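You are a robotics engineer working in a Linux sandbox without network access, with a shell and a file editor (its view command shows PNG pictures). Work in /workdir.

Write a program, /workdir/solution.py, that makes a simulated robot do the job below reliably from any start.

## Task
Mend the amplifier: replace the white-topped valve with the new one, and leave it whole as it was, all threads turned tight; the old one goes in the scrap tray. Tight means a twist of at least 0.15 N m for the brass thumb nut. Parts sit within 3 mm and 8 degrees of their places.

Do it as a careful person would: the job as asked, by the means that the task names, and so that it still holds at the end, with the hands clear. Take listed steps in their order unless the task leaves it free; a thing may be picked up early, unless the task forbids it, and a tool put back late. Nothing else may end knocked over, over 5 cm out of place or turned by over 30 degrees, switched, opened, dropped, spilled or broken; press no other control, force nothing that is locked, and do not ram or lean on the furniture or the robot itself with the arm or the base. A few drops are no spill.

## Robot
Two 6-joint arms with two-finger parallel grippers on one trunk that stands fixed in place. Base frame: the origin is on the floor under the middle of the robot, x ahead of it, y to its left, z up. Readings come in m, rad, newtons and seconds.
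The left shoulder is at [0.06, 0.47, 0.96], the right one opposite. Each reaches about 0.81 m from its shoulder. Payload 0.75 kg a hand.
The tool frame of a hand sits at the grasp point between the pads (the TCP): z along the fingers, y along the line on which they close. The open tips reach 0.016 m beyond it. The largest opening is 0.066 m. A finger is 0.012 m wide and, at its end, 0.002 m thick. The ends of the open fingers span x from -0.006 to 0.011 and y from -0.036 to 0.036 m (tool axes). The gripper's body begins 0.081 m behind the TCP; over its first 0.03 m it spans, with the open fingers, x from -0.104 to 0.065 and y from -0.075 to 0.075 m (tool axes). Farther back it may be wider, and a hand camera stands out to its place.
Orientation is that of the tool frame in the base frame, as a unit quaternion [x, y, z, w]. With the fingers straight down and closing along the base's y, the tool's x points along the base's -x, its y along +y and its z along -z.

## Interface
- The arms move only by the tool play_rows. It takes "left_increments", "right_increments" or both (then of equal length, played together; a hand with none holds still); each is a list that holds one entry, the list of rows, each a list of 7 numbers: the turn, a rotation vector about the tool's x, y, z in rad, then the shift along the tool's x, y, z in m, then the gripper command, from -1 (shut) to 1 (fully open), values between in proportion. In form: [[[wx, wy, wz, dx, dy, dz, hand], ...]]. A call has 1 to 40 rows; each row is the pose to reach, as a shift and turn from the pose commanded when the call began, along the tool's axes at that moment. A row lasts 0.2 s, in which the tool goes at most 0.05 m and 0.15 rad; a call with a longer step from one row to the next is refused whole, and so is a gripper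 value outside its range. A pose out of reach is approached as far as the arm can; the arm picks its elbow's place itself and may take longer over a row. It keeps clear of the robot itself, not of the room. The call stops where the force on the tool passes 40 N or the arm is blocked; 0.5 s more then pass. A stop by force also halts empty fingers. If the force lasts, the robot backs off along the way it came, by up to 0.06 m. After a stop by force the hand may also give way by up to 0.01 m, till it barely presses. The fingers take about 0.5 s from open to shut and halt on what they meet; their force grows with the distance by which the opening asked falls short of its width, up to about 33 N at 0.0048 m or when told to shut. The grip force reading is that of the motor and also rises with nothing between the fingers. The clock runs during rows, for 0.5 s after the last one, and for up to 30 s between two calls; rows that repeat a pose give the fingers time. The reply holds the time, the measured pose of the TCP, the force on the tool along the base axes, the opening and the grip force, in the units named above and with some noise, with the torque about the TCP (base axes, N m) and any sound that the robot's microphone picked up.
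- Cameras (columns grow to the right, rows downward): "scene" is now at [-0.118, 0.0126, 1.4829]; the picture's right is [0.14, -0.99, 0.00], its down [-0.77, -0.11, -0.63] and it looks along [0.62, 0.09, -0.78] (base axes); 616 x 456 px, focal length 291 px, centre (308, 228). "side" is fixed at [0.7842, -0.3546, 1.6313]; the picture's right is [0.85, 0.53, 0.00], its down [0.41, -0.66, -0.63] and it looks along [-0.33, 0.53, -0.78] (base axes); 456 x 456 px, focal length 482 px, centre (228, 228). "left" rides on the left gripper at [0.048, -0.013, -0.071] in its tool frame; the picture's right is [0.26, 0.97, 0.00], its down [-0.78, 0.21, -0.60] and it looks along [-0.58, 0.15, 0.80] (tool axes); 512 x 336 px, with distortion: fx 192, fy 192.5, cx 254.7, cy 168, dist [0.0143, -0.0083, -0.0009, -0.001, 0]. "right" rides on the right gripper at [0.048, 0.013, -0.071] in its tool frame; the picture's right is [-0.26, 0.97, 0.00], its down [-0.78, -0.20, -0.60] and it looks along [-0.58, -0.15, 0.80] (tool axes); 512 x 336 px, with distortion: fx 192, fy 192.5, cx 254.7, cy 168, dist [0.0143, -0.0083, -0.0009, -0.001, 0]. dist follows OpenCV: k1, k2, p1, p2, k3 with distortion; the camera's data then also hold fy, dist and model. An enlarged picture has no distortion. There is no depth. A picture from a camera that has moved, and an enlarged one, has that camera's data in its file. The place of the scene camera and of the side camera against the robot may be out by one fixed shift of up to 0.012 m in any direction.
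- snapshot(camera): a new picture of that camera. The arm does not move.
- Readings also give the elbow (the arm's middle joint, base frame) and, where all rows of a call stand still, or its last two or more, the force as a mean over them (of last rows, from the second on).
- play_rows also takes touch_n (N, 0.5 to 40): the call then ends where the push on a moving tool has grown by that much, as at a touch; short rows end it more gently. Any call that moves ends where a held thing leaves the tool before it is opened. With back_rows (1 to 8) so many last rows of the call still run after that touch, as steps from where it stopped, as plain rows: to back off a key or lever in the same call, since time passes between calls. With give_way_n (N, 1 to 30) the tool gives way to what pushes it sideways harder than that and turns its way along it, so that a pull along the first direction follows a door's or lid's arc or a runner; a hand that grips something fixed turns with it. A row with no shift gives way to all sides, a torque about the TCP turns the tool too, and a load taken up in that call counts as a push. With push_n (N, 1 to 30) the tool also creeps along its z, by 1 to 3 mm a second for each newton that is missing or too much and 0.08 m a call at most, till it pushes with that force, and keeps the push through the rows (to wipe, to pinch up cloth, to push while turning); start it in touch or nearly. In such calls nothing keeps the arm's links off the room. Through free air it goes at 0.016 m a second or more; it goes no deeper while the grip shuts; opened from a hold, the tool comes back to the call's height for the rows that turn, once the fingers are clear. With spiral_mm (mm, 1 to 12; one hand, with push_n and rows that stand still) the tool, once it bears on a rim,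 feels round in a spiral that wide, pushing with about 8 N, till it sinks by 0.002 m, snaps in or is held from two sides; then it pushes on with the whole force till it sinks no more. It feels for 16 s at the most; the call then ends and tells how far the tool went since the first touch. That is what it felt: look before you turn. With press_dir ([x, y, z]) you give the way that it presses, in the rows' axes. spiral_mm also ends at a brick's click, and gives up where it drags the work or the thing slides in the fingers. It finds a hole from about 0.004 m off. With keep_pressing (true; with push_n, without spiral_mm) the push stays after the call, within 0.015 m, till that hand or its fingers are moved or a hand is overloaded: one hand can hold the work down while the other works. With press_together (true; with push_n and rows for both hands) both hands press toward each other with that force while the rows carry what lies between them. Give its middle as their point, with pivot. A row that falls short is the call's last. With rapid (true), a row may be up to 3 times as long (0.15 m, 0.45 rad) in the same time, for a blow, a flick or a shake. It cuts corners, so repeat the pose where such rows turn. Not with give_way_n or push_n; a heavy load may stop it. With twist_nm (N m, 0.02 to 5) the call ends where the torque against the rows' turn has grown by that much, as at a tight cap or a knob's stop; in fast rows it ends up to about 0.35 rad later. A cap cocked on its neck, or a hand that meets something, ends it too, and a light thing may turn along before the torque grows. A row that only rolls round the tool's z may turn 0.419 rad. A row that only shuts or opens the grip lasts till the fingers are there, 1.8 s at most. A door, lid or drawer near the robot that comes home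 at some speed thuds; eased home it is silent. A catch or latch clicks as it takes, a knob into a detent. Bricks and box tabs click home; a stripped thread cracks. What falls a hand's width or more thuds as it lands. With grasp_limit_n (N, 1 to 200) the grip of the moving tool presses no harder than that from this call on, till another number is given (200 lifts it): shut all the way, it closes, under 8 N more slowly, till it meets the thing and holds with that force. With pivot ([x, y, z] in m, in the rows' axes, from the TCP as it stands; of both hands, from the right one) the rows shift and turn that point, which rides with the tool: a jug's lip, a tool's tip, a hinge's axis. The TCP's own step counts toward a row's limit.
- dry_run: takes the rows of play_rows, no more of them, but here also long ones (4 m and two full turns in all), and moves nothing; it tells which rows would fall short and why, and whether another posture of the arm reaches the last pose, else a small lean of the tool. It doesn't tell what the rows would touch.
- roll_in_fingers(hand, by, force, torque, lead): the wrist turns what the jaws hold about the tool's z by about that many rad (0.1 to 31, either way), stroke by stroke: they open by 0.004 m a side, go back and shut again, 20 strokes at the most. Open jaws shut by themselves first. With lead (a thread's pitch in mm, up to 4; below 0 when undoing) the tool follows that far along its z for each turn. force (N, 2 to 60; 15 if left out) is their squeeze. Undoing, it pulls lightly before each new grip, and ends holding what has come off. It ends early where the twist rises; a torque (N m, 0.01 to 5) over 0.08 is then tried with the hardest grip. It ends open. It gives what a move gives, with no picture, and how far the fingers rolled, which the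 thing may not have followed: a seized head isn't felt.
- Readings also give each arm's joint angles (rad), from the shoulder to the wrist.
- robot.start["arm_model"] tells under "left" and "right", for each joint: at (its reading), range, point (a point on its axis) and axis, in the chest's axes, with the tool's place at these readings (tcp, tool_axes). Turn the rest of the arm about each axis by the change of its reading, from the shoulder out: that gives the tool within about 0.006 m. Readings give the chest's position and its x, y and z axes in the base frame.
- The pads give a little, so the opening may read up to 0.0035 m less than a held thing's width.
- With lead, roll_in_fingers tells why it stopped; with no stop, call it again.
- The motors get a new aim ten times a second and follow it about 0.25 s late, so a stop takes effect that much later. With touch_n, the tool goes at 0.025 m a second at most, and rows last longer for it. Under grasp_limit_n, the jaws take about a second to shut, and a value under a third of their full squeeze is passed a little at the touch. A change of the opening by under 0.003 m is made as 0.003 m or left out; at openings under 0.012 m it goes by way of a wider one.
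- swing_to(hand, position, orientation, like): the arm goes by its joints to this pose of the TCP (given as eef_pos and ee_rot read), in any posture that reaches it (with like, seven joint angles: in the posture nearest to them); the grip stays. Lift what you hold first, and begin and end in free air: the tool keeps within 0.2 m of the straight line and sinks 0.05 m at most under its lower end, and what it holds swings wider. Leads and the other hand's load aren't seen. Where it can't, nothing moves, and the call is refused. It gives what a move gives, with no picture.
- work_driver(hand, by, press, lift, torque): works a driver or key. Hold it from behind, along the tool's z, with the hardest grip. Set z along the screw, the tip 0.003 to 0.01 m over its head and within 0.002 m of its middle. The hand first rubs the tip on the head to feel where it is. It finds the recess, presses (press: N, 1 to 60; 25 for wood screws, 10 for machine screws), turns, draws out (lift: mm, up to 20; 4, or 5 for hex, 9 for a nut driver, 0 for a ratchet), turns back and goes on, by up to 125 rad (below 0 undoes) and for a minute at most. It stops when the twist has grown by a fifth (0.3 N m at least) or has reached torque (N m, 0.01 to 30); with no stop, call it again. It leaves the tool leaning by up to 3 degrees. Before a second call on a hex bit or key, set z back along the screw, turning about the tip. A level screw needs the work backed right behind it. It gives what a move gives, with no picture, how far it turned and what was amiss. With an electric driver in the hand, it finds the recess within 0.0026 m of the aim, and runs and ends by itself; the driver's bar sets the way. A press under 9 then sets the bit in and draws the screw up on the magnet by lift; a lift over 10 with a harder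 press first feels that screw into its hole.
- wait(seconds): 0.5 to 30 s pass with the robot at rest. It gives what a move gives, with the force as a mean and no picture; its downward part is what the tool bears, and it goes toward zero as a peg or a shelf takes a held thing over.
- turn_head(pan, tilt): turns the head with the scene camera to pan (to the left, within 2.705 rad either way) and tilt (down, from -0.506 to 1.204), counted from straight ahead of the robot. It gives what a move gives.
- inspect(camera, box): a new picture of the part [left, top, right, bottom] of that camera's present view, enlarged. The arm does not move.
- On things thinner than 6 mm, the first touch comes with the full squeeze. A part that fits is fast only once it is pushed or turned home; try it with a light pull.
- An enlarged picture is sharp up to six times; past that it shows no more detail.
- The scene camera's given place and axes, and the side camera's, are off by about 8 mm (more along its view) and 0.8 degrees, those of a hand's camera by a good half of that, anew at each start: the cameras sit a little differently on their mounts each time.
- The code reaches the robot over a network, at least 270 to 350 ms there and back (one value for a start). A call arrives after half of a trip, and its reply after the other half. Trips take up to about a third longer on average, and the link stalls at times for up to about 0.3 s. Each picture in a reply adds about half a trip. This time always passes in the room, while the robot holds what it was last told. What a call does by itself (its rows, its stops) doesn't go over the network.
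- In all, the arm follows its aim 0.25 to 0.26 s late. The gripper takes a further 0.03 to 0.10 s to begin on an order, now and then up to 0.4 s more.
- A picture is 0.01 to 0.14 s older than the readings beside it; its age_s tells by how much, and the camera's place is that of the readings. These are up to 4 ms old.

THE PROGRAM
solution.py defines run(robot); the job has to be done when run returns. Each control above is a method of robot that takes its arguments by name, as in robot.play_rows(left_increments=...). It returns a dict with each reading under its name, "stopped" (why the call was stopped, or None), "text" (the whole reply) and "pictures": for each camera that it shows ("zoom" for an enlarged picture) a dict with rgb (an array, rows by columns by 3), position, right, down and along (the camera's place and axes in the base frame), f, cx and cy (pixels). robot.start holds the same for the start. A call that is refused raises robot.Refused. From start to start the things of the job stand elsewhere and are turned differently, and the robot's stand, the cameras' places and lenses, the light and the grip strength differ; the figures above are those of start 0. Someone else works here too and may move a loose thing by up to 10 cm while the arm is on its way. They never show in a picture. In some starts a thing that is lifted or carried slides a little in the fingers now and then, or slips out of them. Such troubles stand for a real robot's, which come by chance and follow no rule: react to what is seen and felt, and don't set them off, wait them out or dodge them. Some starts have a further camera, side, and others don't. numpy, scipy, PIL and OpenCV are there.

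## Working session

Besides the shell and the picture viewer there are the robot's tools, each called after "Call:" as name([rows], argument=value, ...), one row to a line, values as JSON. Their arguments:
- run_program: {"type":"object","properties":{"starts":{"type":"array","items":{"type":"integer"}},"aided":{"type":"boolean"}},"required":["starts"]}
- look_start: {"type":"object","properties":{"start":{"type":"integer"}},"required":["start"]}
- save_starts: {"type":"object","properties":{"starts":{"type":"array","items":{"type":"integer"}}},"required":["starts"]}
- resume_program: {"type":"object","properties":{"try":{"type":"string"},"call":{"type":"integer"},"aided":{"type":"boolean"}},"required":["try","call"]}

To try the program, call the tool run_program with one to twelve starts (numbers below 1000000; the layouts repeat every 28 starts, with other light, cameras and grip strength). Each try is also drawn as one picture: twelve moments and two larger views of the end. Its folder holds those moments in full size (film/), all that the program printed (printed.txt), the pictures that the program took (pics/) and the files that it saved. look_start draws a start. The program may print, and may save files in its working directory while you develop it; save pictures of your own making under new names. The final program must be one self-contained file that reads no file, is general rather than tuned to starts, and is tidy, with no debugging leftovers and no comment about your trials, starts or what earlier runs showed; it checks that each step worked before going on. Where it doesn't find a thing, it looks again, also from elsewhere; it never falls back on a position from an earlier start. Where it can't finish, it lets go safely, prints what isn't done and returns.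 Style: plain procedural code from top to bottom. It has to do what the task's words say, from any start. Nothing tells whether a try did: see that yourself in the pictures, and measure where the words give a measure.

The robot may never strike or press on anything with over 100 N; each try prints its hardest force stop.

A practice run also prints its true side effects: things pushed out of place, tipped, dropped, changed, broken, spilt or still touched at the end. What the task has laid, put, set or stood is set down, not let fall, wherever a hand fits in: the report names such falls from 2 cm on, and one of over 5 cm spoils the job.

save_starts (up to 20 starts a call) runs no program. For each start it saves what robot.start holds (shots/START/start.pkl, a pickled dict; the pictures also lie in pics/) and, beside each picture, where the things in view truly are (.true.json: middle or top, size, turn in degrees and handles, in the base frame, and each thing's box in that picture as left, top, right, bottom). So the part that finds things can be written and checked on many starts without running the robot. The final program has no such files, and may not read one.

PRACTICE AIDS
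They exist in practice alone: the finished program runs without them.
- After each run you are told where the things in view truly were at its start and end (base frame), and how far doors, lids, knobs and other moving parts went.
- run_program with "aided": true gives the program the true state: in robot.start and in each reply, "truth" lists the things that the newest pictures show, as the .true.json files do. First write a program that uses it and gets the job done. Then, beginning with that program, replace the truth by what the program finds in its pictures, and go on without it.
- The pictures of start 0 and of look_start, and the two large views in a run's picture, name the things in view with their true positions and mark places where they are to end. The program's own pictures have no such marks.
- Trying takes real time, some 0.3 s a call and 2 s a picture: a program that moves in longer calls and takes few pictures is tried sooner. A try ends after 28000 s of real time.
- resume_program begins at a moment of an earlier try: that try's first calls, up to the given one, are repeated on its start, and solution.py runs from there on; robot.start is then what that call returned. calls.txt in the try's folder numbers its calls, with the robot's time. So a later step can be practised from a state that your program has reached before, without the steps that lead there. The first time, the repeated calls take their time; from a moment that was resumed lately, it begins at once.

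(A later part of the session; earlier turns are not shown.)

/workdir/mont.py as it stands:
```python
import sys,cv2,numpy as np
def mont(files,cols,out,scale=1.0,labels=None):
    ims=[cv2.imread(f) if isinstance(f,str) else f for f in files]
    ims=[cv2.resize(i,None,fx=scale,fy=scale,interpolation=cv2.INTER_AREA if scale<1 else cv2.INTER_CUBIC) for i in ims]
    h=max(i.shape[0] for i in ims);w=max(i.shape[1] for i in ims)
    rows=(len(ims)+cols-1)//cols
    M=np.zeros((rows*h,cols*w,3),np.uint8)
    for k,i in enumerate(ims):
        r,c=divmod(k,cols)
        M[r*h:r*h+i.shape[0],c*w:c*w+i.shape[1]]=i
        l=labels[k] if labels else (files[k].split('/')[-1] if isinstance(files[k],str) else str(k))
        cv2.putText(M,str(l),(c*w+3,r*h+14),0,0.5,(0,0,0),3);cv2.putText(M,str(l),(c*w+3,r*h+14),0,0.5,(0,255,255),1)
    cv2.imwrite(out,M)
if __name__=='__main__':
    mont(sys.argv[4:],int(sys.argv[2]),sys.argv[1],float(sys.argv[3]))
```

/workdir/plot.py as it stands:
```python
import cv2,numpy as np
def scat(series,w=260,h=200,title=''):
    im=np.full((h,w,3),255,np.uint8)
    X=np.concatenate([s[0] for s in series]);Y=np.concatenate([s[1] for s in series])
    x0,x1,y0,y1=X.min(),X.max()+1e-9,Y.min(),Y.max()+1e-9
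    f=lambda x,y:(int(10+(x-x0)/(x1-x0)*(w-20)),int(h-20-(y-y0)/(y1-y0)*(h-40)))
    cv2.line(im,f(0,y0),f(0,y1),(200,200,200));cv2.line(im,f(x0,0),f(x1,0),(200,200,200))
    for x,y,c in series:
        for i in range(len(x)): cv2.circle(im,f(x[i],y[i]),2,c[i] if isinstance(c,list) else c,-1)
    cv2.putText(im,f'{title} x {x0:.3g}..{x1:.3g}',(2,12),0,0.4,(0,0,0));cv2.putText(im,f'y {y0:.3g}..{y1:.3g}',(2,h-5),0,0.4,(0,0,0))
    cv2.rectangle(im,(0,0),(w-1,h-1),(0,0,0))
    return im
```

View /workdir/v/a.png

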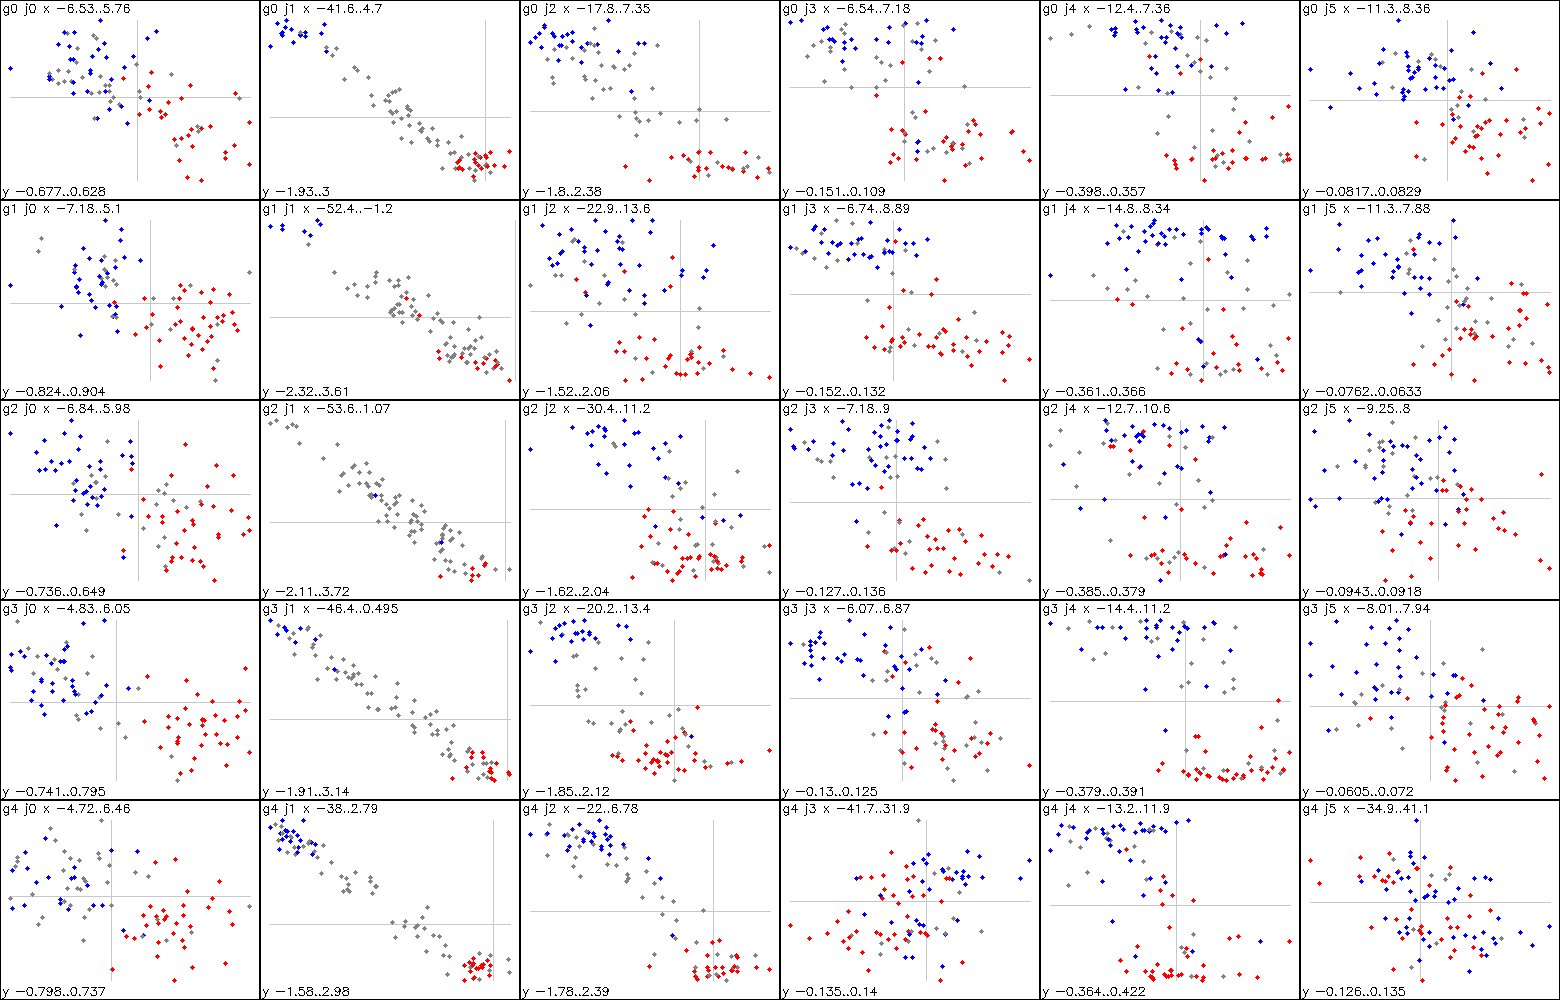

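```bash
cd /workdir
cat > lib1.py <<'E'
import numpy as np, cv2, pickle, time
from scipy.spatial.transform import Rotation as Rot
np.set_printoptions(precision=4,suppress=True,linewidth=200)
S={}
DOWN=np.array([[-1,0,0],[0,1,0],[0,0,-1.]])
UP=np.array([0,0,1.])
JJ=[0,1,3,4,5,6]
def RV(v): return Rot.from_rotvec(v).as_matrix()
def Rz(a): return RV([0,0,a])
def rvec(R): return Rot.from_matrix(R).as_rotvec()
def G(w): return float(np.clip(w/0.033-1,-1,1))
def pose(h,r=None):
    r=r or S['r']
    return np.array(r[h+'_eef_pos']),Rot.from_quat(r[h+'_ee_rot']).as_matrix()
def fk(h,q,jac=False):
    m=S['model'][h]
    R=np.eye(3);t=np.zeros(3);ax=[];pt=[]
    for k,j in enumerate(JJ):
        a=np.array(m['axis'][j]);a/=np.linalg.norm(a);p=np.array(m['point'][j])
        ax.append(R@a);pt.append(R@p+t)
        Rj=RV(a*(q[k]-m['at'][j])); t=t+R@(p-Rj@p); R=R@Rj
    p=R@m['tcp']+t; Rt=R@Rot.from_matrix(np.array(m['tool_axes']).T).as_matrix()
    if jac: return p+[0,0,.96],Rt,np.array([[*np.cross(a,p-o),*a] for a,o in zip(ax,pt)]).T
    return p+[0,0,.96],Rt
def ik(h,p,R,q):
    q=np.array(q,float)
    for i in range(60):
        p0,R0,J=fk(h,q,True)
        e=np.r_[p-p0,rvec(R@R0.T)]
        if np.linalg.norm(e)<1e-5: return q
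        d=np.linalg.solve(J.T@J+1e-6*np.eye(6),J.T@e); q+=d*min(1,0.3/np.abs(d).max())
    return None
def qread(h): return np.array(S['r'][h+'_joint angles'])[JJ]
def qnow(h):
    q=ik(h,*pose(h),qread(h)); return qread(h) if q is None else q
def init(robot):
    S['robot']=robot; S['r']=robot.start; S['model']=robot.start['arm_model']
    if 'left_eef_pos' not in robot.start: S['r']=robot.wait(seconds=0.5)
    for h in('left','right'):
        S[h]=dict(mid=np.array([0,-.02,-.006,0,0,0]),g=1.0 if S['r'][h+'_finger_force']<3 else -1)
        if S[h]['g']>0: S[h]['g']=G(S['r'][h+'_width'])
        S[h]['p'],S[h]['R']=fk(h,qnow(h)+S[h]['mid'])
def half(h):
    p,R=pose(h); rad=np.linalg.norm((p-0.1*R[:,2])[:2]-[.06,.47 if h=='left' else -.47])
    return np.array([.0025,.017+(rad-.39)*.035,.007,.002,.003,.003])
def rep(h,tag=''):
    r=S['r'];p,R=pose(h)
    print(tag,h[0],'t%.0f'%r['clock'],'p',p,'off',np.round((ik(h,S[h]['p'],S[h]['R'],qread(h))-qnow(h))*1e3).astype(int),'F',r[h+'_force'],'T',r[h+'_torque'],'w',r[h+'_width'],r[h+'_finger_force'],r['stopped'] or '')
def txt(r=None):
    r=r or S['r']
    print('   TEXT:',' | '.join(l for l in r['text'].split('\n') if not l.startswith(('left_','right_','chest','head','clock','left joints','right joints'))))
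def tr(names=('brass thumb nut',),r=None):
    r=r or S['r']
    print('   TRUTH',[(t['name'][:7],t['centre'],t['yaw'],t['tilt']) for t in r['truth'] if t['name'] in names])
def things(n,r=None): return [t for t in (r or S['robot'].start)['truth'] if t['name']==n]
def play(h,poses,g=None,**kw):
    """poses: commanded (p,R[,g]) list"""
    c=S[h]; g=c['g'] if g is None else g; rows=[]; last=np.zeros(3)
    for P in poses:
        rv=rvec(c['R'].T@P[1]); a=np.linalg.norm(rv)
        if a>1e-6:
            rv=min((rv*(1+k*2*np.pi/a) for k in(-1,0,1)),key=lambda v:np.linalg.norm(v-last))
        last=rv
        rows.append([float(x) for x in (*rv,*(c['R'].T@(P[0]-c['p'])),P[2] if len(P)>2 else g)])
    S['r']=r=S['robot'].play_rows(**{h+'_increments':[rows]},**kw)
    c['g']=rows[-1][6]
    if r['stopped'] or 'out of reach' in r['text']:
        txt()
        c['p'],c['R']=pose(h)
    else: c['p'],c['R']=poses[-1][:2]
    return r
def path(h,p,R,v=0.04,w=0.12):
    p0,R0=pose(h); rv=rvec(R0.T@R); q=qnow(h); out=[q]
    n=int(max(1,np.ceil(np.linalg.norm(p-p0)/v),np.ceil(np.linalg.norm(rv)/w)))
    for k in range(1,n+1):
        q=ik(h,p0+(p-p0)*k/n,R0@RV(rv*k/n),q)
        if q is None: raise Exception('out of reach')
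        out.append(q)
    return out
def follow(h,qs,g=None,hold=1,learn=True,**kw):
    c=S[h]; hf=half(h); q0=qs[0]; poses=[]
    off=ik(h,c['p'],c['R'],q0)-q0
    tot=np.abs(qs[-1]-q0); s=np.zeros(6)
    for a,b in zip(qs,qs[1:]):
        s=np.where(np.abs(b-a)>np.minimum(0.0015,np.where(tot>0.0015,0.3*tot/len(qs),1)),np.sign(b-a),0)
        want=np.where(s!=0,c['mid']+s*hf,np.clip(off,c['mid']-0.5*hf,c['mid']+0.5*hf))
        off=want
        poses.append(fk(h,b+off))
    poses+=[poses[-1]]*hold
    out=[];pp=(c['p'],c['R'])
    for P in poses:
        rv=rvec(pp[1].T@P[1]); m=int(max(1,np.ceil(np.linalg.norm(P[0]-pp[0])/0.049),np.ceil(np.linalg.norm(rv)/0.148)))
        out+=[(pp[0]+(P[0]-pp[0])*k/m,pp[1]@RV(rv*k/m)) for k in range(1,m+1)]; pp=P
    for i in range(0,len(out),40):
        r=play(h,out[i:i+40],g,**kw)
        if r['stopped']: return r
    if learn:
        q=qnow(h); qc=ik(h,c['p'],c['R'],q)
        if qc is not None:
            off=qc-q; moved=(np.abs(q-q0)>0.003)&(s!=0)&(np.sign(q-q0)==s)
            c['mid']=np.where(moved,c['mid']+0.7*(off-s*hf-c['mid']),np.clip(c['mid'],off-hf,off+hf))
    return r
def goto(h,p,R,g=None,v=0.04,tol=None,tz=0.002,n=6,quiet=False):
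    p=np.array(p,float)
    follow(h,path(h,p,R,v),g)
    es=[]
    for i in range(n if tol else 0):
        p0,R0=pose(h); e=p-p0; er=rvec(R@R0.T); es.append(np.round(e*1e3,1).tolist())
        if np.linalg.norm(e[:2])<tol and abs(e[2])<tz and np.linalg.norm(er)<0.025: break
        q=qnow(h); J=fk(h,q,True)[2]
        W=np.diag([1,1,1,.05,.05,.05]); lam=np.diag([.01,.03,.08,.03,.01,.003])
        dq=np.linalg.lstsq(np.vstack([W@J,lam]),np.r_[W@np.r_[e,er],np.zeros(6)],rcond=None)[0]
        follow(h,[q,q+dq])
    if tol and not quiet: print('  goto',es,np.round((p-pose(h)[0])*1e3,1),np.round(np.degrees(rvec(R@pose(h)[1].T)),1))
def centre(h):
    return fk(h,qnow(h)+S[h]['mid'])
def grip(h,g,**kw):
    return play(h,[centre(h)]*3,g,**kw)
def roll(h,a,g=None,dz=0,pre=0,hold=1,step=0.4,**kw):
    c=S[h]; n=int(np.ceil(abs(a)/step))
    return play(h,[(c['p'],c['R'])]*pre+[(c['p']+c['R'][:,2]*dz*k/n,c['R']@Rz(a*k/n)) for k in list(range(1,n+1))+[n]*hold],g,**kw)
def proj(c,p):
    d=np.array(p)-c['position']
    return np.array([c['cx']+c['f']*(d@c['right'])/(d@c['along']),c['cy']+c['f']*(d@c['down'])/(d@c['along'])])
def zoom(cam,u,v,w=128):
    h=w*336/512
    return S['robot'].inspect(camera=cam,box=[int(u-w/2),int(v-h/2),int(u+w/2),int(v+h/2)])
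def side(p,w=38,cam='side'):
    c=pickle.load(open('/workdir/shots/0/start.pkl','rb'))['pictures'][cam];u,v=proj(c,p)
    return S['robot'].inspect(camera=cam,box=[int(u-w),int(v-w),int(u+w),int(v+w)])
E
cat > exp.py <<'E'
def undo(h,nut,dest):
    goto(h,nut+[0,0,0.04],DOWN,g=G(0.042),tol=0.002)
    P=nut+[-0.001,0,0.011]
    goto(h,P,DOWN,v=0.01,tol=0.001)
    hi,lo=S['r']["left joints allow a turn about the tool's z of"]
    play(h,[centre(h)])
    roll(h,hi-0.1); rep(h)
    for k in range(10):
        roll(h,-5.6,g=-1,pre=2,grasp_limit_n=25); rep(h,'turned')
        if k>=6:
            p0,R0=pose(h); c=S[h]['p'],S[h]['R']
            follow(h,path(h,p0+[0,0,0.008],R0,v=0.004),learn=False); rep(h,'pull')
            if pose(h)[0][2]-p0[2]>0.005: print('off'); break
            play(h,[c])
        roll(h,5.6,g=G(0.038),pre=2,dz=-0.0009)
    goto(h,nut+[0,0,0.035],pose(h)[1],v=0.01)
    roll(h,2)
    goto(h,[0.40,0.2,0.99],DOWN)
    goto(h,[*dest,0.99],DOWN); goto(h,[*dest,0.83],DOWN,tol=0.002)
    follow(h,path(h,np.r_[dest,0.805],DOWN,v=0.005),learn=False); rep(h,'down'); tr()
    grip(h,G(0.04)); goto(h,[*dest,0.99],DOWN)
def run(robot):
    init(robot); h='left'
    nuts=np.array(sorted((t['centre'] for t in things('brass thumb nut')),key=lambda c:c[1]))
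    goto('right',[0.25,-0.30,1.10],DOWN); rep('right')
    undo(h,nuts[1],[0.385,0.36])
    undo(h,nuts[0],[0.44,0.36])
    bar=nuts.mean(0)-[0,0,0.011]
    R=Rz(np.pi/2)@DOWN
    goto(h,bar+[0,0,0.06],R,g=1,tol=0.002); robot.snapshot(camera=h)
    goto(h,bar+[0,0,0.006],R,v=0.01,tol=0.001); robot.snapshot(camera=h)
    grip(h,-1,grasp_limit_n=200); rep(h); tr(['retainer bar'])
    goto(h,bar+[0,0,0.04],R,v=0.005,tol=0.001); tr(['retainer bar'],robot.snapshot(camera=h)); side(bar)
E
cat lib1.py exp.py > solution.py
```

```text
(no output)
```

Call:
run_program(starts=[0], aided=true)

```text
start 0: the program ran to its end; ended at 204 s after 72 calls; force stops 0; side effects: va bar is still touched; picture: runs/012_start0/film.png
truly, at the start (base frame, m): retainer bar middle [0.43, 0.14, 0.928], turned -90.0 degrees; valve middle [0.43, 0.172, 0.882], turned -90.0 degrees; valve middle [0.563, -0.112, 0.806], turned -53.0 degrees; brass thumb nut middle [0.43, 0.225, 0.939], turned -90.0 degrees; brass thumb nut middle [0.43, 0.055, 0.939], turned -90.0 degrees; white-topped valve middle [0.43, 0.108, 0.882], turned -90.0 degrees; scrap top [0.4, -0.07, 0.796], turned -90.0 degrees; scrap tray middle [0.4, -0.07, 0.807], turned -90.0 degrees; amplifier chassis middle [0.464, 0.14, 0.865], turned -90.0 degrees; service work board middle [0.46, 0.13, 0.793], turned -90.0 degrees
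truly, at the end (base frame, m): retainer bar middle [0.432, 0.141, 0.965], turned -90.0 degrees; valve middle [0.43, 0.172, 0.882], turned -90.0 degrees; valve middle [0.563, -0.112, 0.806], turned -53.0 degrees; brass thumb nut middle [0.387, 0.36, 0.799], turned -157.0 degrees; brass thumb nut middle [0.441, 0.359, 0.799], turned -157.0 degrees; white-topped valve middle [0.43, 0.108, 0.882], turned -90.0 degrees; scrap top [0.4, -0.07, 0.796], turned -90.0 degrees; amplifier chassis middle [0.464, 0.14, 0.865], turned -90.0 degrees; service work board middle [0.46, 0.13, 0.793], turned -90.0 degrees; scrap tray middle [0.4, -0.07, 0.807], turned -90.0 degrees; cavity cover middle [0.753, 0.19, 0.932], turned -90.0 degrees; job sheet middle [0.45, -0.365, 0.781], its own corners [[0.365, -0.332, 0.78], [0.391, -0.434, 0.781], [0.534, -0.398, 0.78], [0.509, -0.296, 0.78]], 100% lying open; yellow guitar plug middle [0.659, -0.125, 0.787], turned 62.0 degrees; truss rod wrench middle [0.651, 0.479, 0.8], turned -8.0 degrees
21.7 
pull l t77 p [0.4289 0.2244 0.963 ] off [ -1 -47 -16   3   5  -1] F [-1.3, 1.5, -8.3] T [-0.21, -0.21, -0.02] w 0.0223 22.0 
off
  goto [[1.0, -2.7, -2.4], [1.2, -0.4, 0.3]] [ 1.2 -0.4  0.3] [0.  0.3 0.1]
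down l t89 p [0.3869 0.3596 0.8093] off [ 0 10 -2 11 -9 -6] F [-1.0, 1.1, 17.9] T [0.05, 0.45, 0.05] w 0.0223 21.8 
   TRUTH [('brass t', [0.387, 0.36, 0.799], -157.0, 0), ('brass t', [0.43, 0.055, 0.939], -90.0, 0)]
  goto [[2.5, 0.2, 2.2], [-1.3, 1.3, -2.0], [-0.7, -0.7, 5.0], [0.3, 1.2, 0.0]] [0.3 1.2 0. ] [-0.2 -0.1  0. ]
  goto [[0.2, 0.7, 0.5]] [0.2 0.7 0.5] [0.1 0.1 0. ]
 l t106 p [0.4268 0.0531 0.9477] off [ -3 -34 -13   3   4  -3] F [10.6, -12.5, 3.2] T [0.05, 0.12, 0.03] w 0.0403 0.0 
turned l t110 p [0.4285 0.0536 0.9501] off [  0 -34  -5   1   1   6] F [-2.5, 2.4, 0.3] T [-0.27, -0.05, -0.02] w 0.0223 22.4 
turned l t120 p [0.4282 0.0547 0.9503] off [  1 -33 -10   2   0   4] F [6.7, -7.3, 2.4] T [0.18, 0.41, -0.05] w 0.0223 22.5 
turned l t129 p [0.4285 0.0533 0.9536] off [  0 -34   0   1  -3  10] F [-14.9, 17.0, -6.3] T [-0.19, -0.25, -0.03] w 0.0223 22.3 
turned l t138 p [0.4289 0.0535 0.9545] off [  0 -29  -8   2   5  10] F [3.7, -7.4, 1.2] T [0.31, 0.14, -0.04] w 0.0223 21.7 
turned l t148 p [0.4284 0.0536 0.9559] off [  0 -29  -7   0   2   8] F [-16.5, 20.1, -6.1] T [-0.2, -0.15, -0.04] w 0.0223 22.1 
turned l t158 p [0.4284 0.0532 0.9583] off [  0 -27  -6   1   3  10] F [-4.2, 4.8, -0.4] T [-0.04, 0.22, -0.03] w 0.0223 22.7 
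turned l t168 p [0.4283 0.0547 0.9573] off [  2 -25 -15  -1   4   5] F [-7.1, 7.2, 0.0] T [-0.18, -0.24, -0.01] w 0.0223 21.4 
pull l t169 p [0.428  0.0543 0.9637] off [  1 -10 -22   1  11  -4] F [-19.6, 21.7, -7.5] T [-0.18, -0.27, 0.04] w 0.0223 21.8 
off
  goto [[-1.6, -2.5, -0.6], [-0.5, -0.6, -0.2]] [-0.5 -0.6 -0.2] [-0.2  0.   0. ]
down l t183 p [0.4405 0.3593 0.8104] off [  3   7   3   8 -11  -3] F [3.0, 1.3, 16.4] T [0.06, 0.43, 0.01] w 0.0223 21.4 
   TRUTH [('brass t', [0.387, 0.36, 0.799], -157.0, 0), ('brass t', [0.441, 0.359, 0.799], -157.0, 0)]
  goto [[0.7, 2.1, 1.7], [0.0, 0.9, 0.5]] [0.  0.9 0.5] [-0.3 -0.2 -0. ]
  goto [[-2.3, 0.3, -0.1], [-0.8, -0.2, 0.8]] [-0.8 -0.2  0.8] [-0.2 -0.3 -0. ]
 l t199 p [0.4297 0.1397 0.9325] off [  0 -37   2  -2  -8   2] F [6.4, -6.4, 2.2] T [0.22, 0.29, 0.04] w 0.0367 32.8 
   TRUTH [('retaine', [0.431, 0.14, 0.928], -90.0, 1)]
  goto [[2.0, -1.5, 1.3], [0.2, -0.8, -0.5]] [ 0.2 -0.8 -0.5] [ 0.2  0.4 -0.2]
   TRUTH [('retaine', [0.431, 0.141, 0.964], -90.0, 2)]
```

```bash
cd /workdir; d=$(ls -d runs/* | tail -1); head -n 20 $d/printed.txt | cut -c1-190;  python3 mont.py v/a.png 4 0.9 $(ls $d/pics/*.png | tail -n 4); tail -n 1 $d/calls.txt
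```

```text
 r t2 p [ 0.2496 -0.3007  1.1024] off [  0 -30   1  -2   6   3] F [6.4, 7.6, 3.6] T [0.26, -0.21, 0.02] w 0.066 0.0 
  goto [[1.1, 0.1, 3.3], [-0.3, -0.9, 2.1], [-0.1, 0.3, -0.3]] [-0.1  0.3 -0.3] [0.  0.2 0. ]
  goto [[-1.4, 0.4, -2.4], [0.2, 0.6, 0.3]] [0.2 0.6 0.3] [ 0.  -0.2  0. ]
 l t14 p [0.429  0.2245 0.9499] off [  0 -26  -7   1   1  -1] F [4.6, -4.0, 0.8] T [0.11, 0.29, 0.05] w 0.042 0.0 
turned l t19 p [0.4292 0.2232 0.9505] off [ -3 -26  -5   2   2   6] F [5.5, -5.3, 0.0] T [0.13, 0.3, -0.06] w 0.0224 20.0 
turned l t29 p [0.4289 0.2238 0.9514] off [ -2 -27  -3   2  -3   5] F [-1.5, -0.8, 1.0] T [-0.11, -0.14, -0.06] w 0.0223 22.2 
turned l t38 p [0.4286 0.2236 0.9528] off [ -4 -25  -5   4  -2   3] F [-0.6, 0.6, 0.4] T [-0.05, 0.11, -0.1] w 0.0223 22.5 
turned l t47 p [0.4289 0.2237 0.9533] off [ -2 -25  -7   2   2   2] F [-1.2, 1.0, 0.4] T [-0.16, 0.08, -0.06] w 0.0223 22.0 
turned l t56 p [0.4288 0.2235 0.9542] off [ -2 -26  -5   0   0   3] F [3.1, -2.4, 0.0] T [0.04, 0.22, -0.04] w 0.0223 22.2 
turned l t66 p [0.4288 0.2237 0.9553] off [ -3 -26  -5   4  -1   1] F [-2.9, 1.0, 0.5] T [-0.16, -0.13, -0.09] w 0.0223 22.2 
turned l t75 p [0.4289 0.2241 0.9561] off [ -1 -25  -6   0   0   2] F [-3.4, 0.6, 0.0] T [-0.05, -0.07, -0.01] w 0.0223 21.7 
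pull l t77 p [0.4289 0.2244 0.963 ] off [ -1 -47 -16   3   5  -1] F [-1.3, 1.5, -8.3] T [-0.21, -0.21, -0.02] w 0.0223 22.0 
off
  goto [[1.0, -2.7, -2.4], [1.2, -0.4, 0.3]] [ 1.2 -0.4  0.3] [0.  0.3 0.1]
down l t89 p [0.3869 0.3596 0.8093] off [ 0 10 -2 11 -9 -6] F [-1.0, 1.1, 17.9] T [0.05, 0.45, 0.05] w 0.0223 21.8 
   TRUTH [('brass t', [0.387, 0.36, 0.799], -157.0, 0), ('brass t', [0.43, 0.055, 0.939], -90.0, 0)]
  goto [[2.5, 0.2, 2.2], [-1.3, 1.3, -2.0], [-0.7, -0.7, 5.0], [0.3, 1.2, 0.0]] [0.3 1.2 0. ] [-0.2 -0.1  0. ]
  goto [[0.2, 0.7, 0.5]] [0.2 0.7 0.5] [0.1 0.1 0. ]
 l t106 p [0.4268 0.0531 0.9477] off [ -3 -34 -13   3   4  -3] F [10.6, -12.5, 3.2] T [0.05, 0.12, 0.03] w 0.0403 0.0 
turned l t110 p [0.4285 0.0536 0.9501] off [  0 -34  -5   1   1   6] F [-2.5, 2.4, 0.3] T [-0.27, -0.05, -0.02] w 0.0223 22.4 
72 203.6 s inspect
```

View /workdir/v/a.png

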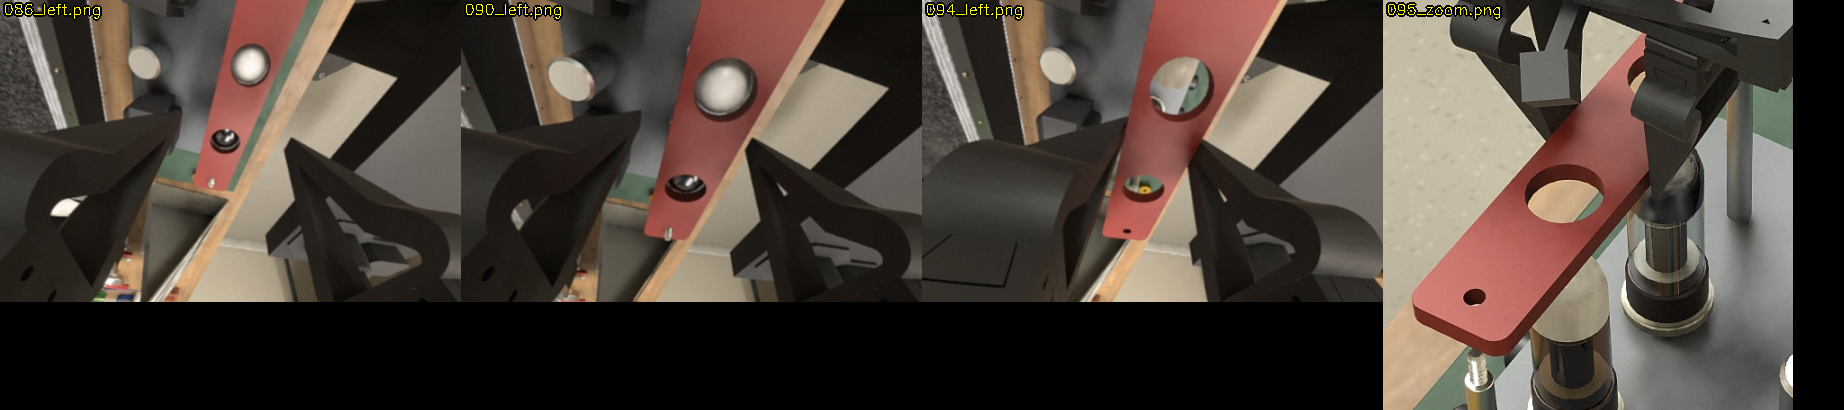

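```bash
cd /workdir; cat > exp.py <<'E'
def run(robot):
    init(robot); h='left'
    R=Rz(np.pi/2)@DOWN
    goto(h,[0.42,0.2,0.99],R)
    goto(h,[0.46,0.315,0.99],DOWN)
    goto(h,[0.46,0.315,0.83],DOWN,tol=0.002)
    follow(h,path(h,np.r_[0.46,0.315,0.805],DOWN,v=0.005),learn=False); rep(h,'down'); tr(['retainer bar'])
    grip(h,G(0.048)); goto(h,[0.46,0.315,1.0],DOWN); tr(['retainer bar'])
    goto(h,[0.42,0.14,1.02],DOWN,g=1); robot.snapshot(camera=h); zoom(h,250,110,256)
    V=np.array([0.429,0.108,0.929])
    goto(h,V+[0,0,0.06],R,g=G(0.05),tol=0.002); robot.snapshot(camera=h)
    goto(h,V+[0,0,-0.018],R,v=0.01,tol=0.001); robot.snapshot(camera=h)
    grip(h,-1,grasp_limit_n=200); rep(h); 
    for k in range(12):
        c=S[h]; play(h,[(c['p']+[0,0,0.004],c['R'])]*3); rep(h); tr(['white-topped valve'])
        if pose(h)[0][2]>0.93: break
    goto(h,[0.40,0.15,1.0],R,v=0.01); rep(h); tr(['white-topped valve'],robot.snapshot(camera=h)); 
    r=side([0.43,0.108,0.85])
    goto(h,[0.36,0.12,1.05],DOWN); 
    goto('right',[0.40,-0.02,0.98],RV([0.8,-0.6,0])@Rz(0.9)@DOWN)
    r=robot.snapshot(camera='right'); c=r['pictures']['right']
    zoom('right',*proj(c,[0.43,0.108,0.85]),86)
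    zoom('right',*proj(c,[0.36,0.12,0.99]),86)
E
cat lib1.py exp.py > solution.py
```

```text
(no output)
```

Call:
resume_program(try="012_start0", call=70, aided=true)

```text
start 0: the program crashed; ended at 257 s after 32 calls; force stops 0; side effects: va worn is still touched; picture: runs/013_start0/film.png
truly, at the start (base frame, m): retainer bar middle [0.43, 0.14, 0.928], turned -90.0 degrees; valve middle [0.43, 0.172, 0.882], turned -90.0 degrees; valve middle [0.563, -0.112, 0.806], turned -53.0 degrees; brass thumb nut middle [0.43, 0.225, 0.939], turned -90.0 degrees; brass thumb nut middle [0.43, 0.055, 0.939], turned -90.0 degrees; white-topped valve middle [0.43, 0.108, 0.882], turned -90.0 degrees; scrap top [0.4, -0.07, 0.796], turned -90.0 degrees; scrap tray middle [0.4, -0.07, 0.807], turned -90.0 degrees; amplifier chassis middle [0.464, 0.14, 0.865], turned -90.0 degrees; service work board middle [0.46, 0.13, 0.793], turned -90.0 degrees
truly, at the end (base frame, m): retainer bar middle [0.462, 0.314, 0.796], turned -180.0 degrees; valve middle [0.43, 0.172, 0.882], turned -90.0 degrees; valve middle [0.563, -0.112, 0.806], turned -53.0 degrees; brass thumb nut middle [0.387, 0.36, 0.799], turned -157.0 degrees; brass thumb nut middle [0.441, 0.359, 0.799], turned -157.0 degrees; white-topped valve middle [0.36, 0.123, 1.02], turned -180.0 degrees; scrap top [0.4, -0.07, 0.796], turned -90.0 degrees; scrap tray middle [0.4, -0.07, 0.807], turned -90.0 degrees; amplifier chassis middle [0.464, 0.14, 0.865], turned -90.0 degrees; service work board middle [0.46, 0.13, 0.793], turned -90.0 degrees; yellow guitar plug middle [0.659, -0.125, 0.787], turned 62.0 degrees; lithium cell middle [0.65, -0.23, 0.819], turned -10.0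 degrees; lithium cell middle [0.65, -0.29, 0.819], turned 30.0 degrees; job sheet middle [0.45, -0.365, 0.781], its own corners [[0.365, -0.332, 0.78], [0.391, -0.434, 0.781], [0.534, -0.398, 0.78], [0.509, -0.296, 0.78]], 100% lying open; guitar blend knob middle [0.723, 0.212, 0.889], turned to 300.0 degrees (shut 0.0, open 300.0); cavity cover middle [0.753, 0.19, 0.932], turned -90.0 degrees
truly, parts that move: guitar blend knob turns from 0 (shut) to 300 (open) degrees: 300 at the start, 300 to 300 on the way, 300 at the end
.3, 1.3, 0.3]] [0.3 1.3 0.3] [0.2 0.1 0.1]
  goto [[-0.8, -0.7, -0.8], [0.0, -0.7, -0.4]] [ 0.  -0.7 -0.4] [-0.2 -0.4 -0.2]
 l t234 p [0.4285 0.1088 0.9112] off [ -3 -11   4   3   3   7] F [-10.9, 9.8, -2.5] T [-0.19, -0.53, 0.01] w 0.0277 32.8 
 l t236 p [0.4287 0.109  0.914 ] off [ -2 -15   7   1   0   9] F [-9.1, 8.3, -5.3] T [-0.2, -0.24, 0.03] w 0.0277 33.1 
   TRUTH [('white-t', [0.43, 0.108, 0.885], -90.0, 0)]
 l t237 p [0.429  0.1083 0.9183] off [ -2 -17  12   1  -3   8] F [-9.7, 9.3, -4.3] T [-0.15, -0.27, -0.01] w 0.0277 32.5 
   TRUTH [('white-t', [0.43, 0.108, 0.89], -90.0, 0)]
 l t238 p [0.4287 0.1088 0.9207] off [ -2 -18   7   1   0   7] F [-9.0, 7.8, -5.7] T [-0.17, -0.25, 0.01] w 0.0277 33.0 
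   TRUTH [('white-t', [0.43, 0.108, 0.892], -90.0, 0)]
 l t240 p [0.429  0.1088 0.9234] off [ -1 -21   8   1   0   7] F [-8.1, 7.4, -5.6] T [-0.17, -0.27, -0.02] w 0.0277 33.2 
   TRUTH [('white-t', [0.43, 0.108, 0.894], -90.0, 0)]
 l t241 p [0.4284 0.1093 0.9245] off [ -2 -21  -2   1   8   7] F [-3.3, 3.4, -5.1] T [-0.11, -0.14, 0.05] w 0.0277 32.9 
   TRUTH [('white-t', [0.43, 0.109, 0.896], -90.0, 1)]
 l t243 p [0.429  0.1084 0.9286] off [ -2 -25   5   1   5   7] F [-6.7, 6.8, -6.6] T [-0.19, -0.25, 0.04] w 0.0277 33.1 
   TRUTH [('white-t', [0.43, 0.108, 0.9], -90.0, 1)]
 l t244 p [0.4293 0.1086 0.9315] off [ -1 -25   3   1   8   8] F [-4.3, 4.1, -6.3] T [-0.14, -0.18, 0.01] w 0.0277 33.2 
   TRUTH [('white-t', [0.43, 0.108, 0.903], -90.0, 1)]
 l t247 p [0.4009 0.1489 1.0012] off [ -5 -33  16   0   9   2] F [14.0, -13.9, 1.9] T [-0.21, -0.2, -0.01] w 0.0277 33.5 
   TRUTH [('white-t', [0.403, 0.149, 0.972], -90.0, 1)]
Traceback (most recent call last):
  File "solution.py", line 152, in run
    zoom('right',*proj(c,[0.43,0.108,0.85]),86)
    ~~~~^^^^^^^^^^^^^^^^^^^^^^^^^^^^^^^^^^^^^^^
  File "solution.py", line 127, in zoom
    return S['robot'].inspect(camera=cam,box=[int(u-w/2),int(v-h/2),int(u+w/2),int(v+h/2)])
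           ~~~~~~~~~~~~~~~~~~^^^^^^^^^^^^^^^^^^^^^^^^^^^^^^^^^^^^^^^^^^^^^^^^^^^^^^^^^^^^^^
Refused: -3 is not a number from 0 to 336
```

```bash
cd /workdir; d=$(ls -d runs/* | tail -1); head -n 12 $d/printed.txt | cut -c1-190; ls $d/pics/*.png | wc -l; python3 mont.py v/a.png 3 1 $(ls $d/pics/*.png | tail -n 9); tail -n 1 $d/calls.txt
```

```text
  goto [[-2.2, 0.8, -2.0], [1.1, 0.0, 1.2]] [1.1 0.  1.2] [-0.3 -0.8 -0.1]
down l t213 p [0.4622 0.3137 0.8084] off [ -2   4  29 -15 -12  13] F [1.9, -0.5, 12.3] T [-0.12, 0.42, 0.01] w 0.0367 33.0 
   TRUTH [('retaine', [0.462, 0.314, 0.797], -180.0, 1)]
   TRUTH [('retaine', [0.462, 0.314, 0.796], -180.0, 0)]
  goto [[-0.4, -0.2, 2.0], [0.5, 2.1, -0.3], [0.3, 1.3, 0.3]] [0.3 1.3 0.3] [0.2 0.1 0.1]
  goto [[-0.8, -0.7, -0.8], [0.0, -0.7, -0.4]] [ 0.  -0.7 -0.4] [-0.2 -0.4 -0.2]
 l t234 p [0.4285 0.1088 0.9112] off [ -3 -11   4   3   3   7] F [-10.9, 9.8, -2.5] T [-0.19, -0.53, 0.01] w 0.0277 32.8 
 l t236 p [0.4287 0.109  0.914 ] off [ -2 -15   7   1   0   9] F [-9.1, 8.3, -5.3] T [-0.2, -0.24, 0.03] w 0.0277 33.1 
   TRUTH [('white-t', [0.43, 0.108, 0.885], -90.0, 0)]
 l t237 p [0.429  0.1083 0.9183] off [ -2 -17  12   1  -3   8] F [-9.7, 9.3, -4.3] T [-0.15, -0.27, -0.01] w 0.0277 32.5 
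   TRUTH [('white-t', [0.43, 0.108, 0.89], -90.0, 0)]
 l t238 p [0.4287 0.1088 0.9207] off [ -2 -18   7   1   0   7] F [-9.0, 7.8, -5.7] T [-0.17, -0.25, 0.01] w 0.0277 33.0 
7
101 256.3 s snapshot
```

View /workdir/v/a.png

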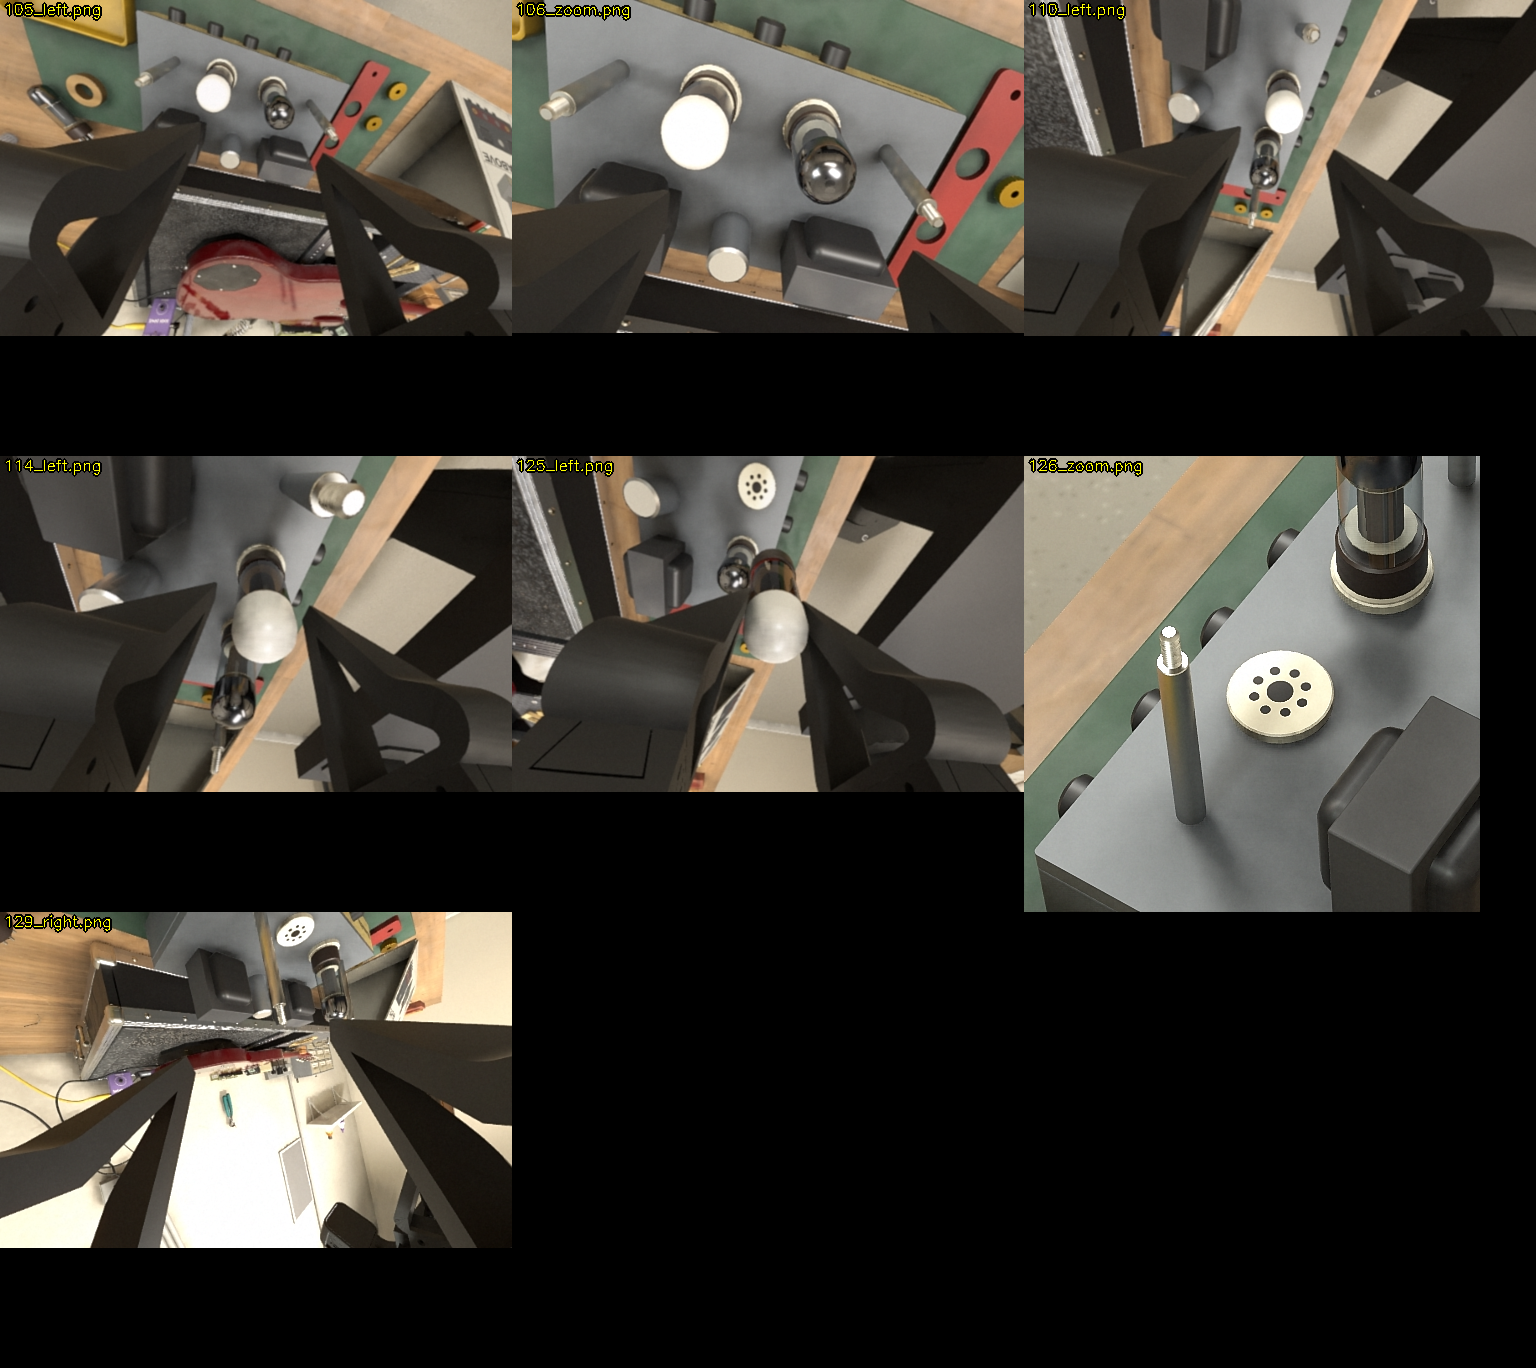

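```bash
cd /workdir; python3 - <<'E'
s=open('lib1.py').read()
s=s.replace("""    h=w*336/512
    return""","""    h=w*336/512; u=np.clip(u,w/2,512-w/2); v=np.clip(v,h/2,336-h/2)
    return""")
open('lib1.py','w').write(s)
E
cat > exp.py <<'E'
def run(robot):
    init(robot); h='left'
    Rr=RV([1.2,-0.9,0])@Rz(0.9)@DOWN
    goto('right',[0.34,0.03,0.96],Rr)
    r=robot.snapshot(camera='right'); c=r['pictures']['right']
    zoom('right',*proj(c,[0.36,0.123,0.99]),200)
    goto('right',[0.30,-0.10,1.0],Rr)
    for yaw,dx,dy in ((90,0,0),(112,0,0),(100,0,0),(112,0.002,0),(112,0,0.003),(112,-0.004,0),(112,0,-0.005)):
        R=Rz(np.radians(yaw))@DOWN
        P=np.array([0.4287+dx,0.1088+dy,0.911])
        goto(h,P+[0,0,0.03],R); goto(h,P+[0,0,0.018],R,v=0.005,tol=0.0008,quiet=True); tr(['white-topped valve'])
        follow(h,path(h,P-[0,0,0.003],R,v=0.003),learn=False); rep(h,f'yaw {yaw} {dx} {dy}'); tr(['white-topped valve'])
        if yaw==112 and dx==0==dy: side([0.43,0.108,0.85])
        goto(h,pose(h)[0]+[0,0,0.03],R,v=0.005)
E
cat lib1.py exp.py > solution.py
```

```text
(no output)
```

Call:
resume_program(try="013_start0", call=100, aided=true)

```text
start 0: the program ran to its end; ended at 337 s after 44 calls; force stops 0; side effects: va worn is still touched; picture: runs/014_start0/film.png
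truly, at the start (base frame, m): retainer bar middle [0.43, 0.14, 0.928], turned -90.0 degrees; valve middle [0.43, 0.172, 0.882], turned -90.0 degrees; valve middle [0.563, -0.112, 0.806], turned -53.0 degrees; brass thumb nut middle [0.43, 0.225, 0.939], turned -90.0 degrees; brass thumb nut middle [0.43, 0.055, 0.939], turned -90.0 degrees; white-topped valve middle [0.43, 0.108, 0.882], turned -90.0 degrees; scrap top [0.4, -0.07, 0.796], turned -90.0 degrees; scrap tray middle [0.4, -0.07, 0.807], turned -90.0 degrees; amplifier chassis middle [0.464, 0.14, 0.865], turned -90.0 degrees; service work board middle [0.46, 0.13, 0.793], turned -90.0 degrees
truly, at the end (base frame, m): retainer bar middle [0.461, 0.315, 0.796], turned 180.0 degrees; valve middle [0.43, 0.172, 0.882], turned -90.0 degrees; valve middle [0.563, -0.112, 0.806], turned -53.0 degrees; brass thumb nut middle [0.387, 0.36, 0.799], turned -157.0 degrees; brass thumb nut middle [0.441, 0.359, 0.799], turned -157.0 degrees; white-topped valve middle [0.43, 0.108, 0.916], turned -79.0 degrees; scrap top [0.4, -0.07, 0.796], turned -90.0 degrees; amplifier chassis middle [0.464, 0.14, 0.865], turned -90.0 degrees; service work board middle [0.46, 0.13, 0.793], turned -90.0 degrees; scrap tray middle [0.4, -0.07, 0.807], turned -90.0 degrees; guitar blend knob middle [0.723, 0.212, 0.889], turned to 300.0 degrees (shut 0.0, open 300.0); cavity cover middle [0.753, 0.19, 0.932], turned -90.0 degrees; guitar tone knob middle [0.772, 0.155, 0.888], turned to 300.0 degrees (shut 0.0, open 300.0); yellow guitar plug middle [0.659, -0.125, 0.787], turned 62.0 degrees; guitar volume knob middle [0.778, 0.205, 0.888], turned to 300.0 degrees (shut 0.0, open 300.0); job sheet middle [0.45, -0.365,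 0.781], its own corners [[0.365, -0.332, 0.78], [0.391, -0.434, 0.781], [0.534, -0.398, 0.78], [0.509, -0.296, 0.78]], 100% lying open
truly, parts that move: guitar tone knob turns from 0 (shut) to 300 (open) degrees: 300 at the start, 300 to 300 on the way, 300 at the end; guitar volume knob turns from 0 (shut) to 300 (open) degrees: 300 at the start, 300 to 300 on the way, 300 at the end; guitar blend knob turns from 0 (shut) to 300 (open) degrees: 300 at the start, 300 to 300 on the way, 300 at the end
   TRUTH [('white-t', [0.43, 0.109, 0.901], -90.0, 0)]
yaw 90 0 0 l t271 p [0.4286 0.1077 0.9112] off [ -1   6  15   1 -15   0] F [6.8, -4.2, 13.4] T [0.39, 0.44, 0.0] w 0.0277 33.2 
   TRUTH [('white-t', [0.43, 0.107, 0.883], -90.0, 1)]
   TRUTH [('white-t', [0.431, 0.108, 0.901], -68.0, 1)]
yaw 112 0 0 l t285 p [0.4312 0.1049 0.9217] off [ -2  19  22  -3 -11   8] F [9.6, -9.6, 20.6] T [0.28, 0.45, -0.05] w 0.0277 32.7 
   TRUTH [('white-t', [0.433, 0.105, 0.894], -68.0, 2)]
   TRUTH [('white-t', [0.43, 0.109, 0.902], -80.0, 3)]
yaw 100 0 0 l t294 p [0.4314 0.1065 0.9211] off [-2 23 23 -6 -9  4] F [8.9, -10.2, 22.2] T [0.42, 0.34, -0.03] w 0.0277 33.7 
   TRUTH [('white-t', [0.433, 0.107, 0.894], -80.0, 3)]
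   TRUTH [('white-t', [0.432, 0.109, 0.902], -68.0, 4)]
yaw 112 0.002 0 l t305 p [0.4327 0.1054 0.9211] off [-2 21 17 -3 -2  3] F [9.7, -9.6, 20.6] T [0.3, 0.39, -0.02] w 0.0277 32.9 
   TRUTH [('white-t', [0.434, 0.106, 0.894], -67.0, 4)]
   TRUTH [('white-t', [0.43, 0.112, 0.901], -68.0, 6)]
yaw 112 0 0.003 l t314 p [0.4303 0.1081 0.9206] off [-5 25 18 -2 -2  6] F [10.1, -11.6, 21.5] T [0.3, 0.31, -0.06] w 0.0277 33.2 
   TRUTH [('white-t', [0.431, 0.11, 0.894], -67.0, 8)]
   TRUTH [('white-t', [0.426, 0.111, 0.902], -73.0, 10)]
yaw 112 -0.004 0 l t326 p [0.425  0.105  0.9193] off [-5 25 20 -4  2 -2] F [10.7, -13.7, 19.9] T [0.35, 0.17, 0.02] w 0.0274 31.9 
   TRUTH [('white-t', [0.425, 0.109, 0.893], -75.0, 16)]
   TRUTH [('white-t', [0.43, 0.108, 0.901], -75.0, 18)]
yaw 112 0 -0.005 l t335 p [0.4307 0.1002 0.9146] off [-4 10 22 -2 -5  2] F [11.0, -11.6, 16.1] T [0.37, 0.17, -0.03] w 0.0274 31.8 
   TRUTH [('white-t', [0.43, 0.106, 0.89], -79.0, 27)]
```

```bash
cd /workdir; d=$(ls -d runs/* | tail -1); head -n 6 $d/printed.txt | cut -c1-190; python3 mont.py v/a.png 3 1 $(ls $d/pics/*.png | tail -n 3); tail -n 1 $d/calls.txt
```

```text
   TRUTH [('white-t', [0.43, 0.109, 0.901], -90.0, 0)]
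yaw 90 0 0 l t271 p [0.4286 0.1077 0.9112] off [ -1   6  15   1 -15   0] F [6.8, -4.2, 13.4] T [0.39, 0.44, 0.0] w 0.0277 33.2 
   TRUTH [('white-t', [0.43, 0.107, 0.883], -90.0, 1)]
   TRUTH [('white-t', [0.431, 0.108, 0.901], -68.0, 1)]
yaw 112 0 0 l t285 p [0.4312 0.1049 0.9217] off [ -2  19  22  -3 -11   8] F [9.6, -9.6, 20.6] T [0.28, 0.45, -0.05] w 0.0277 32.7 
   TRUTH [('white-t', [0.433, 0.105, 0.894], -68.0, 2)]
144 337.1 s play_rows
```

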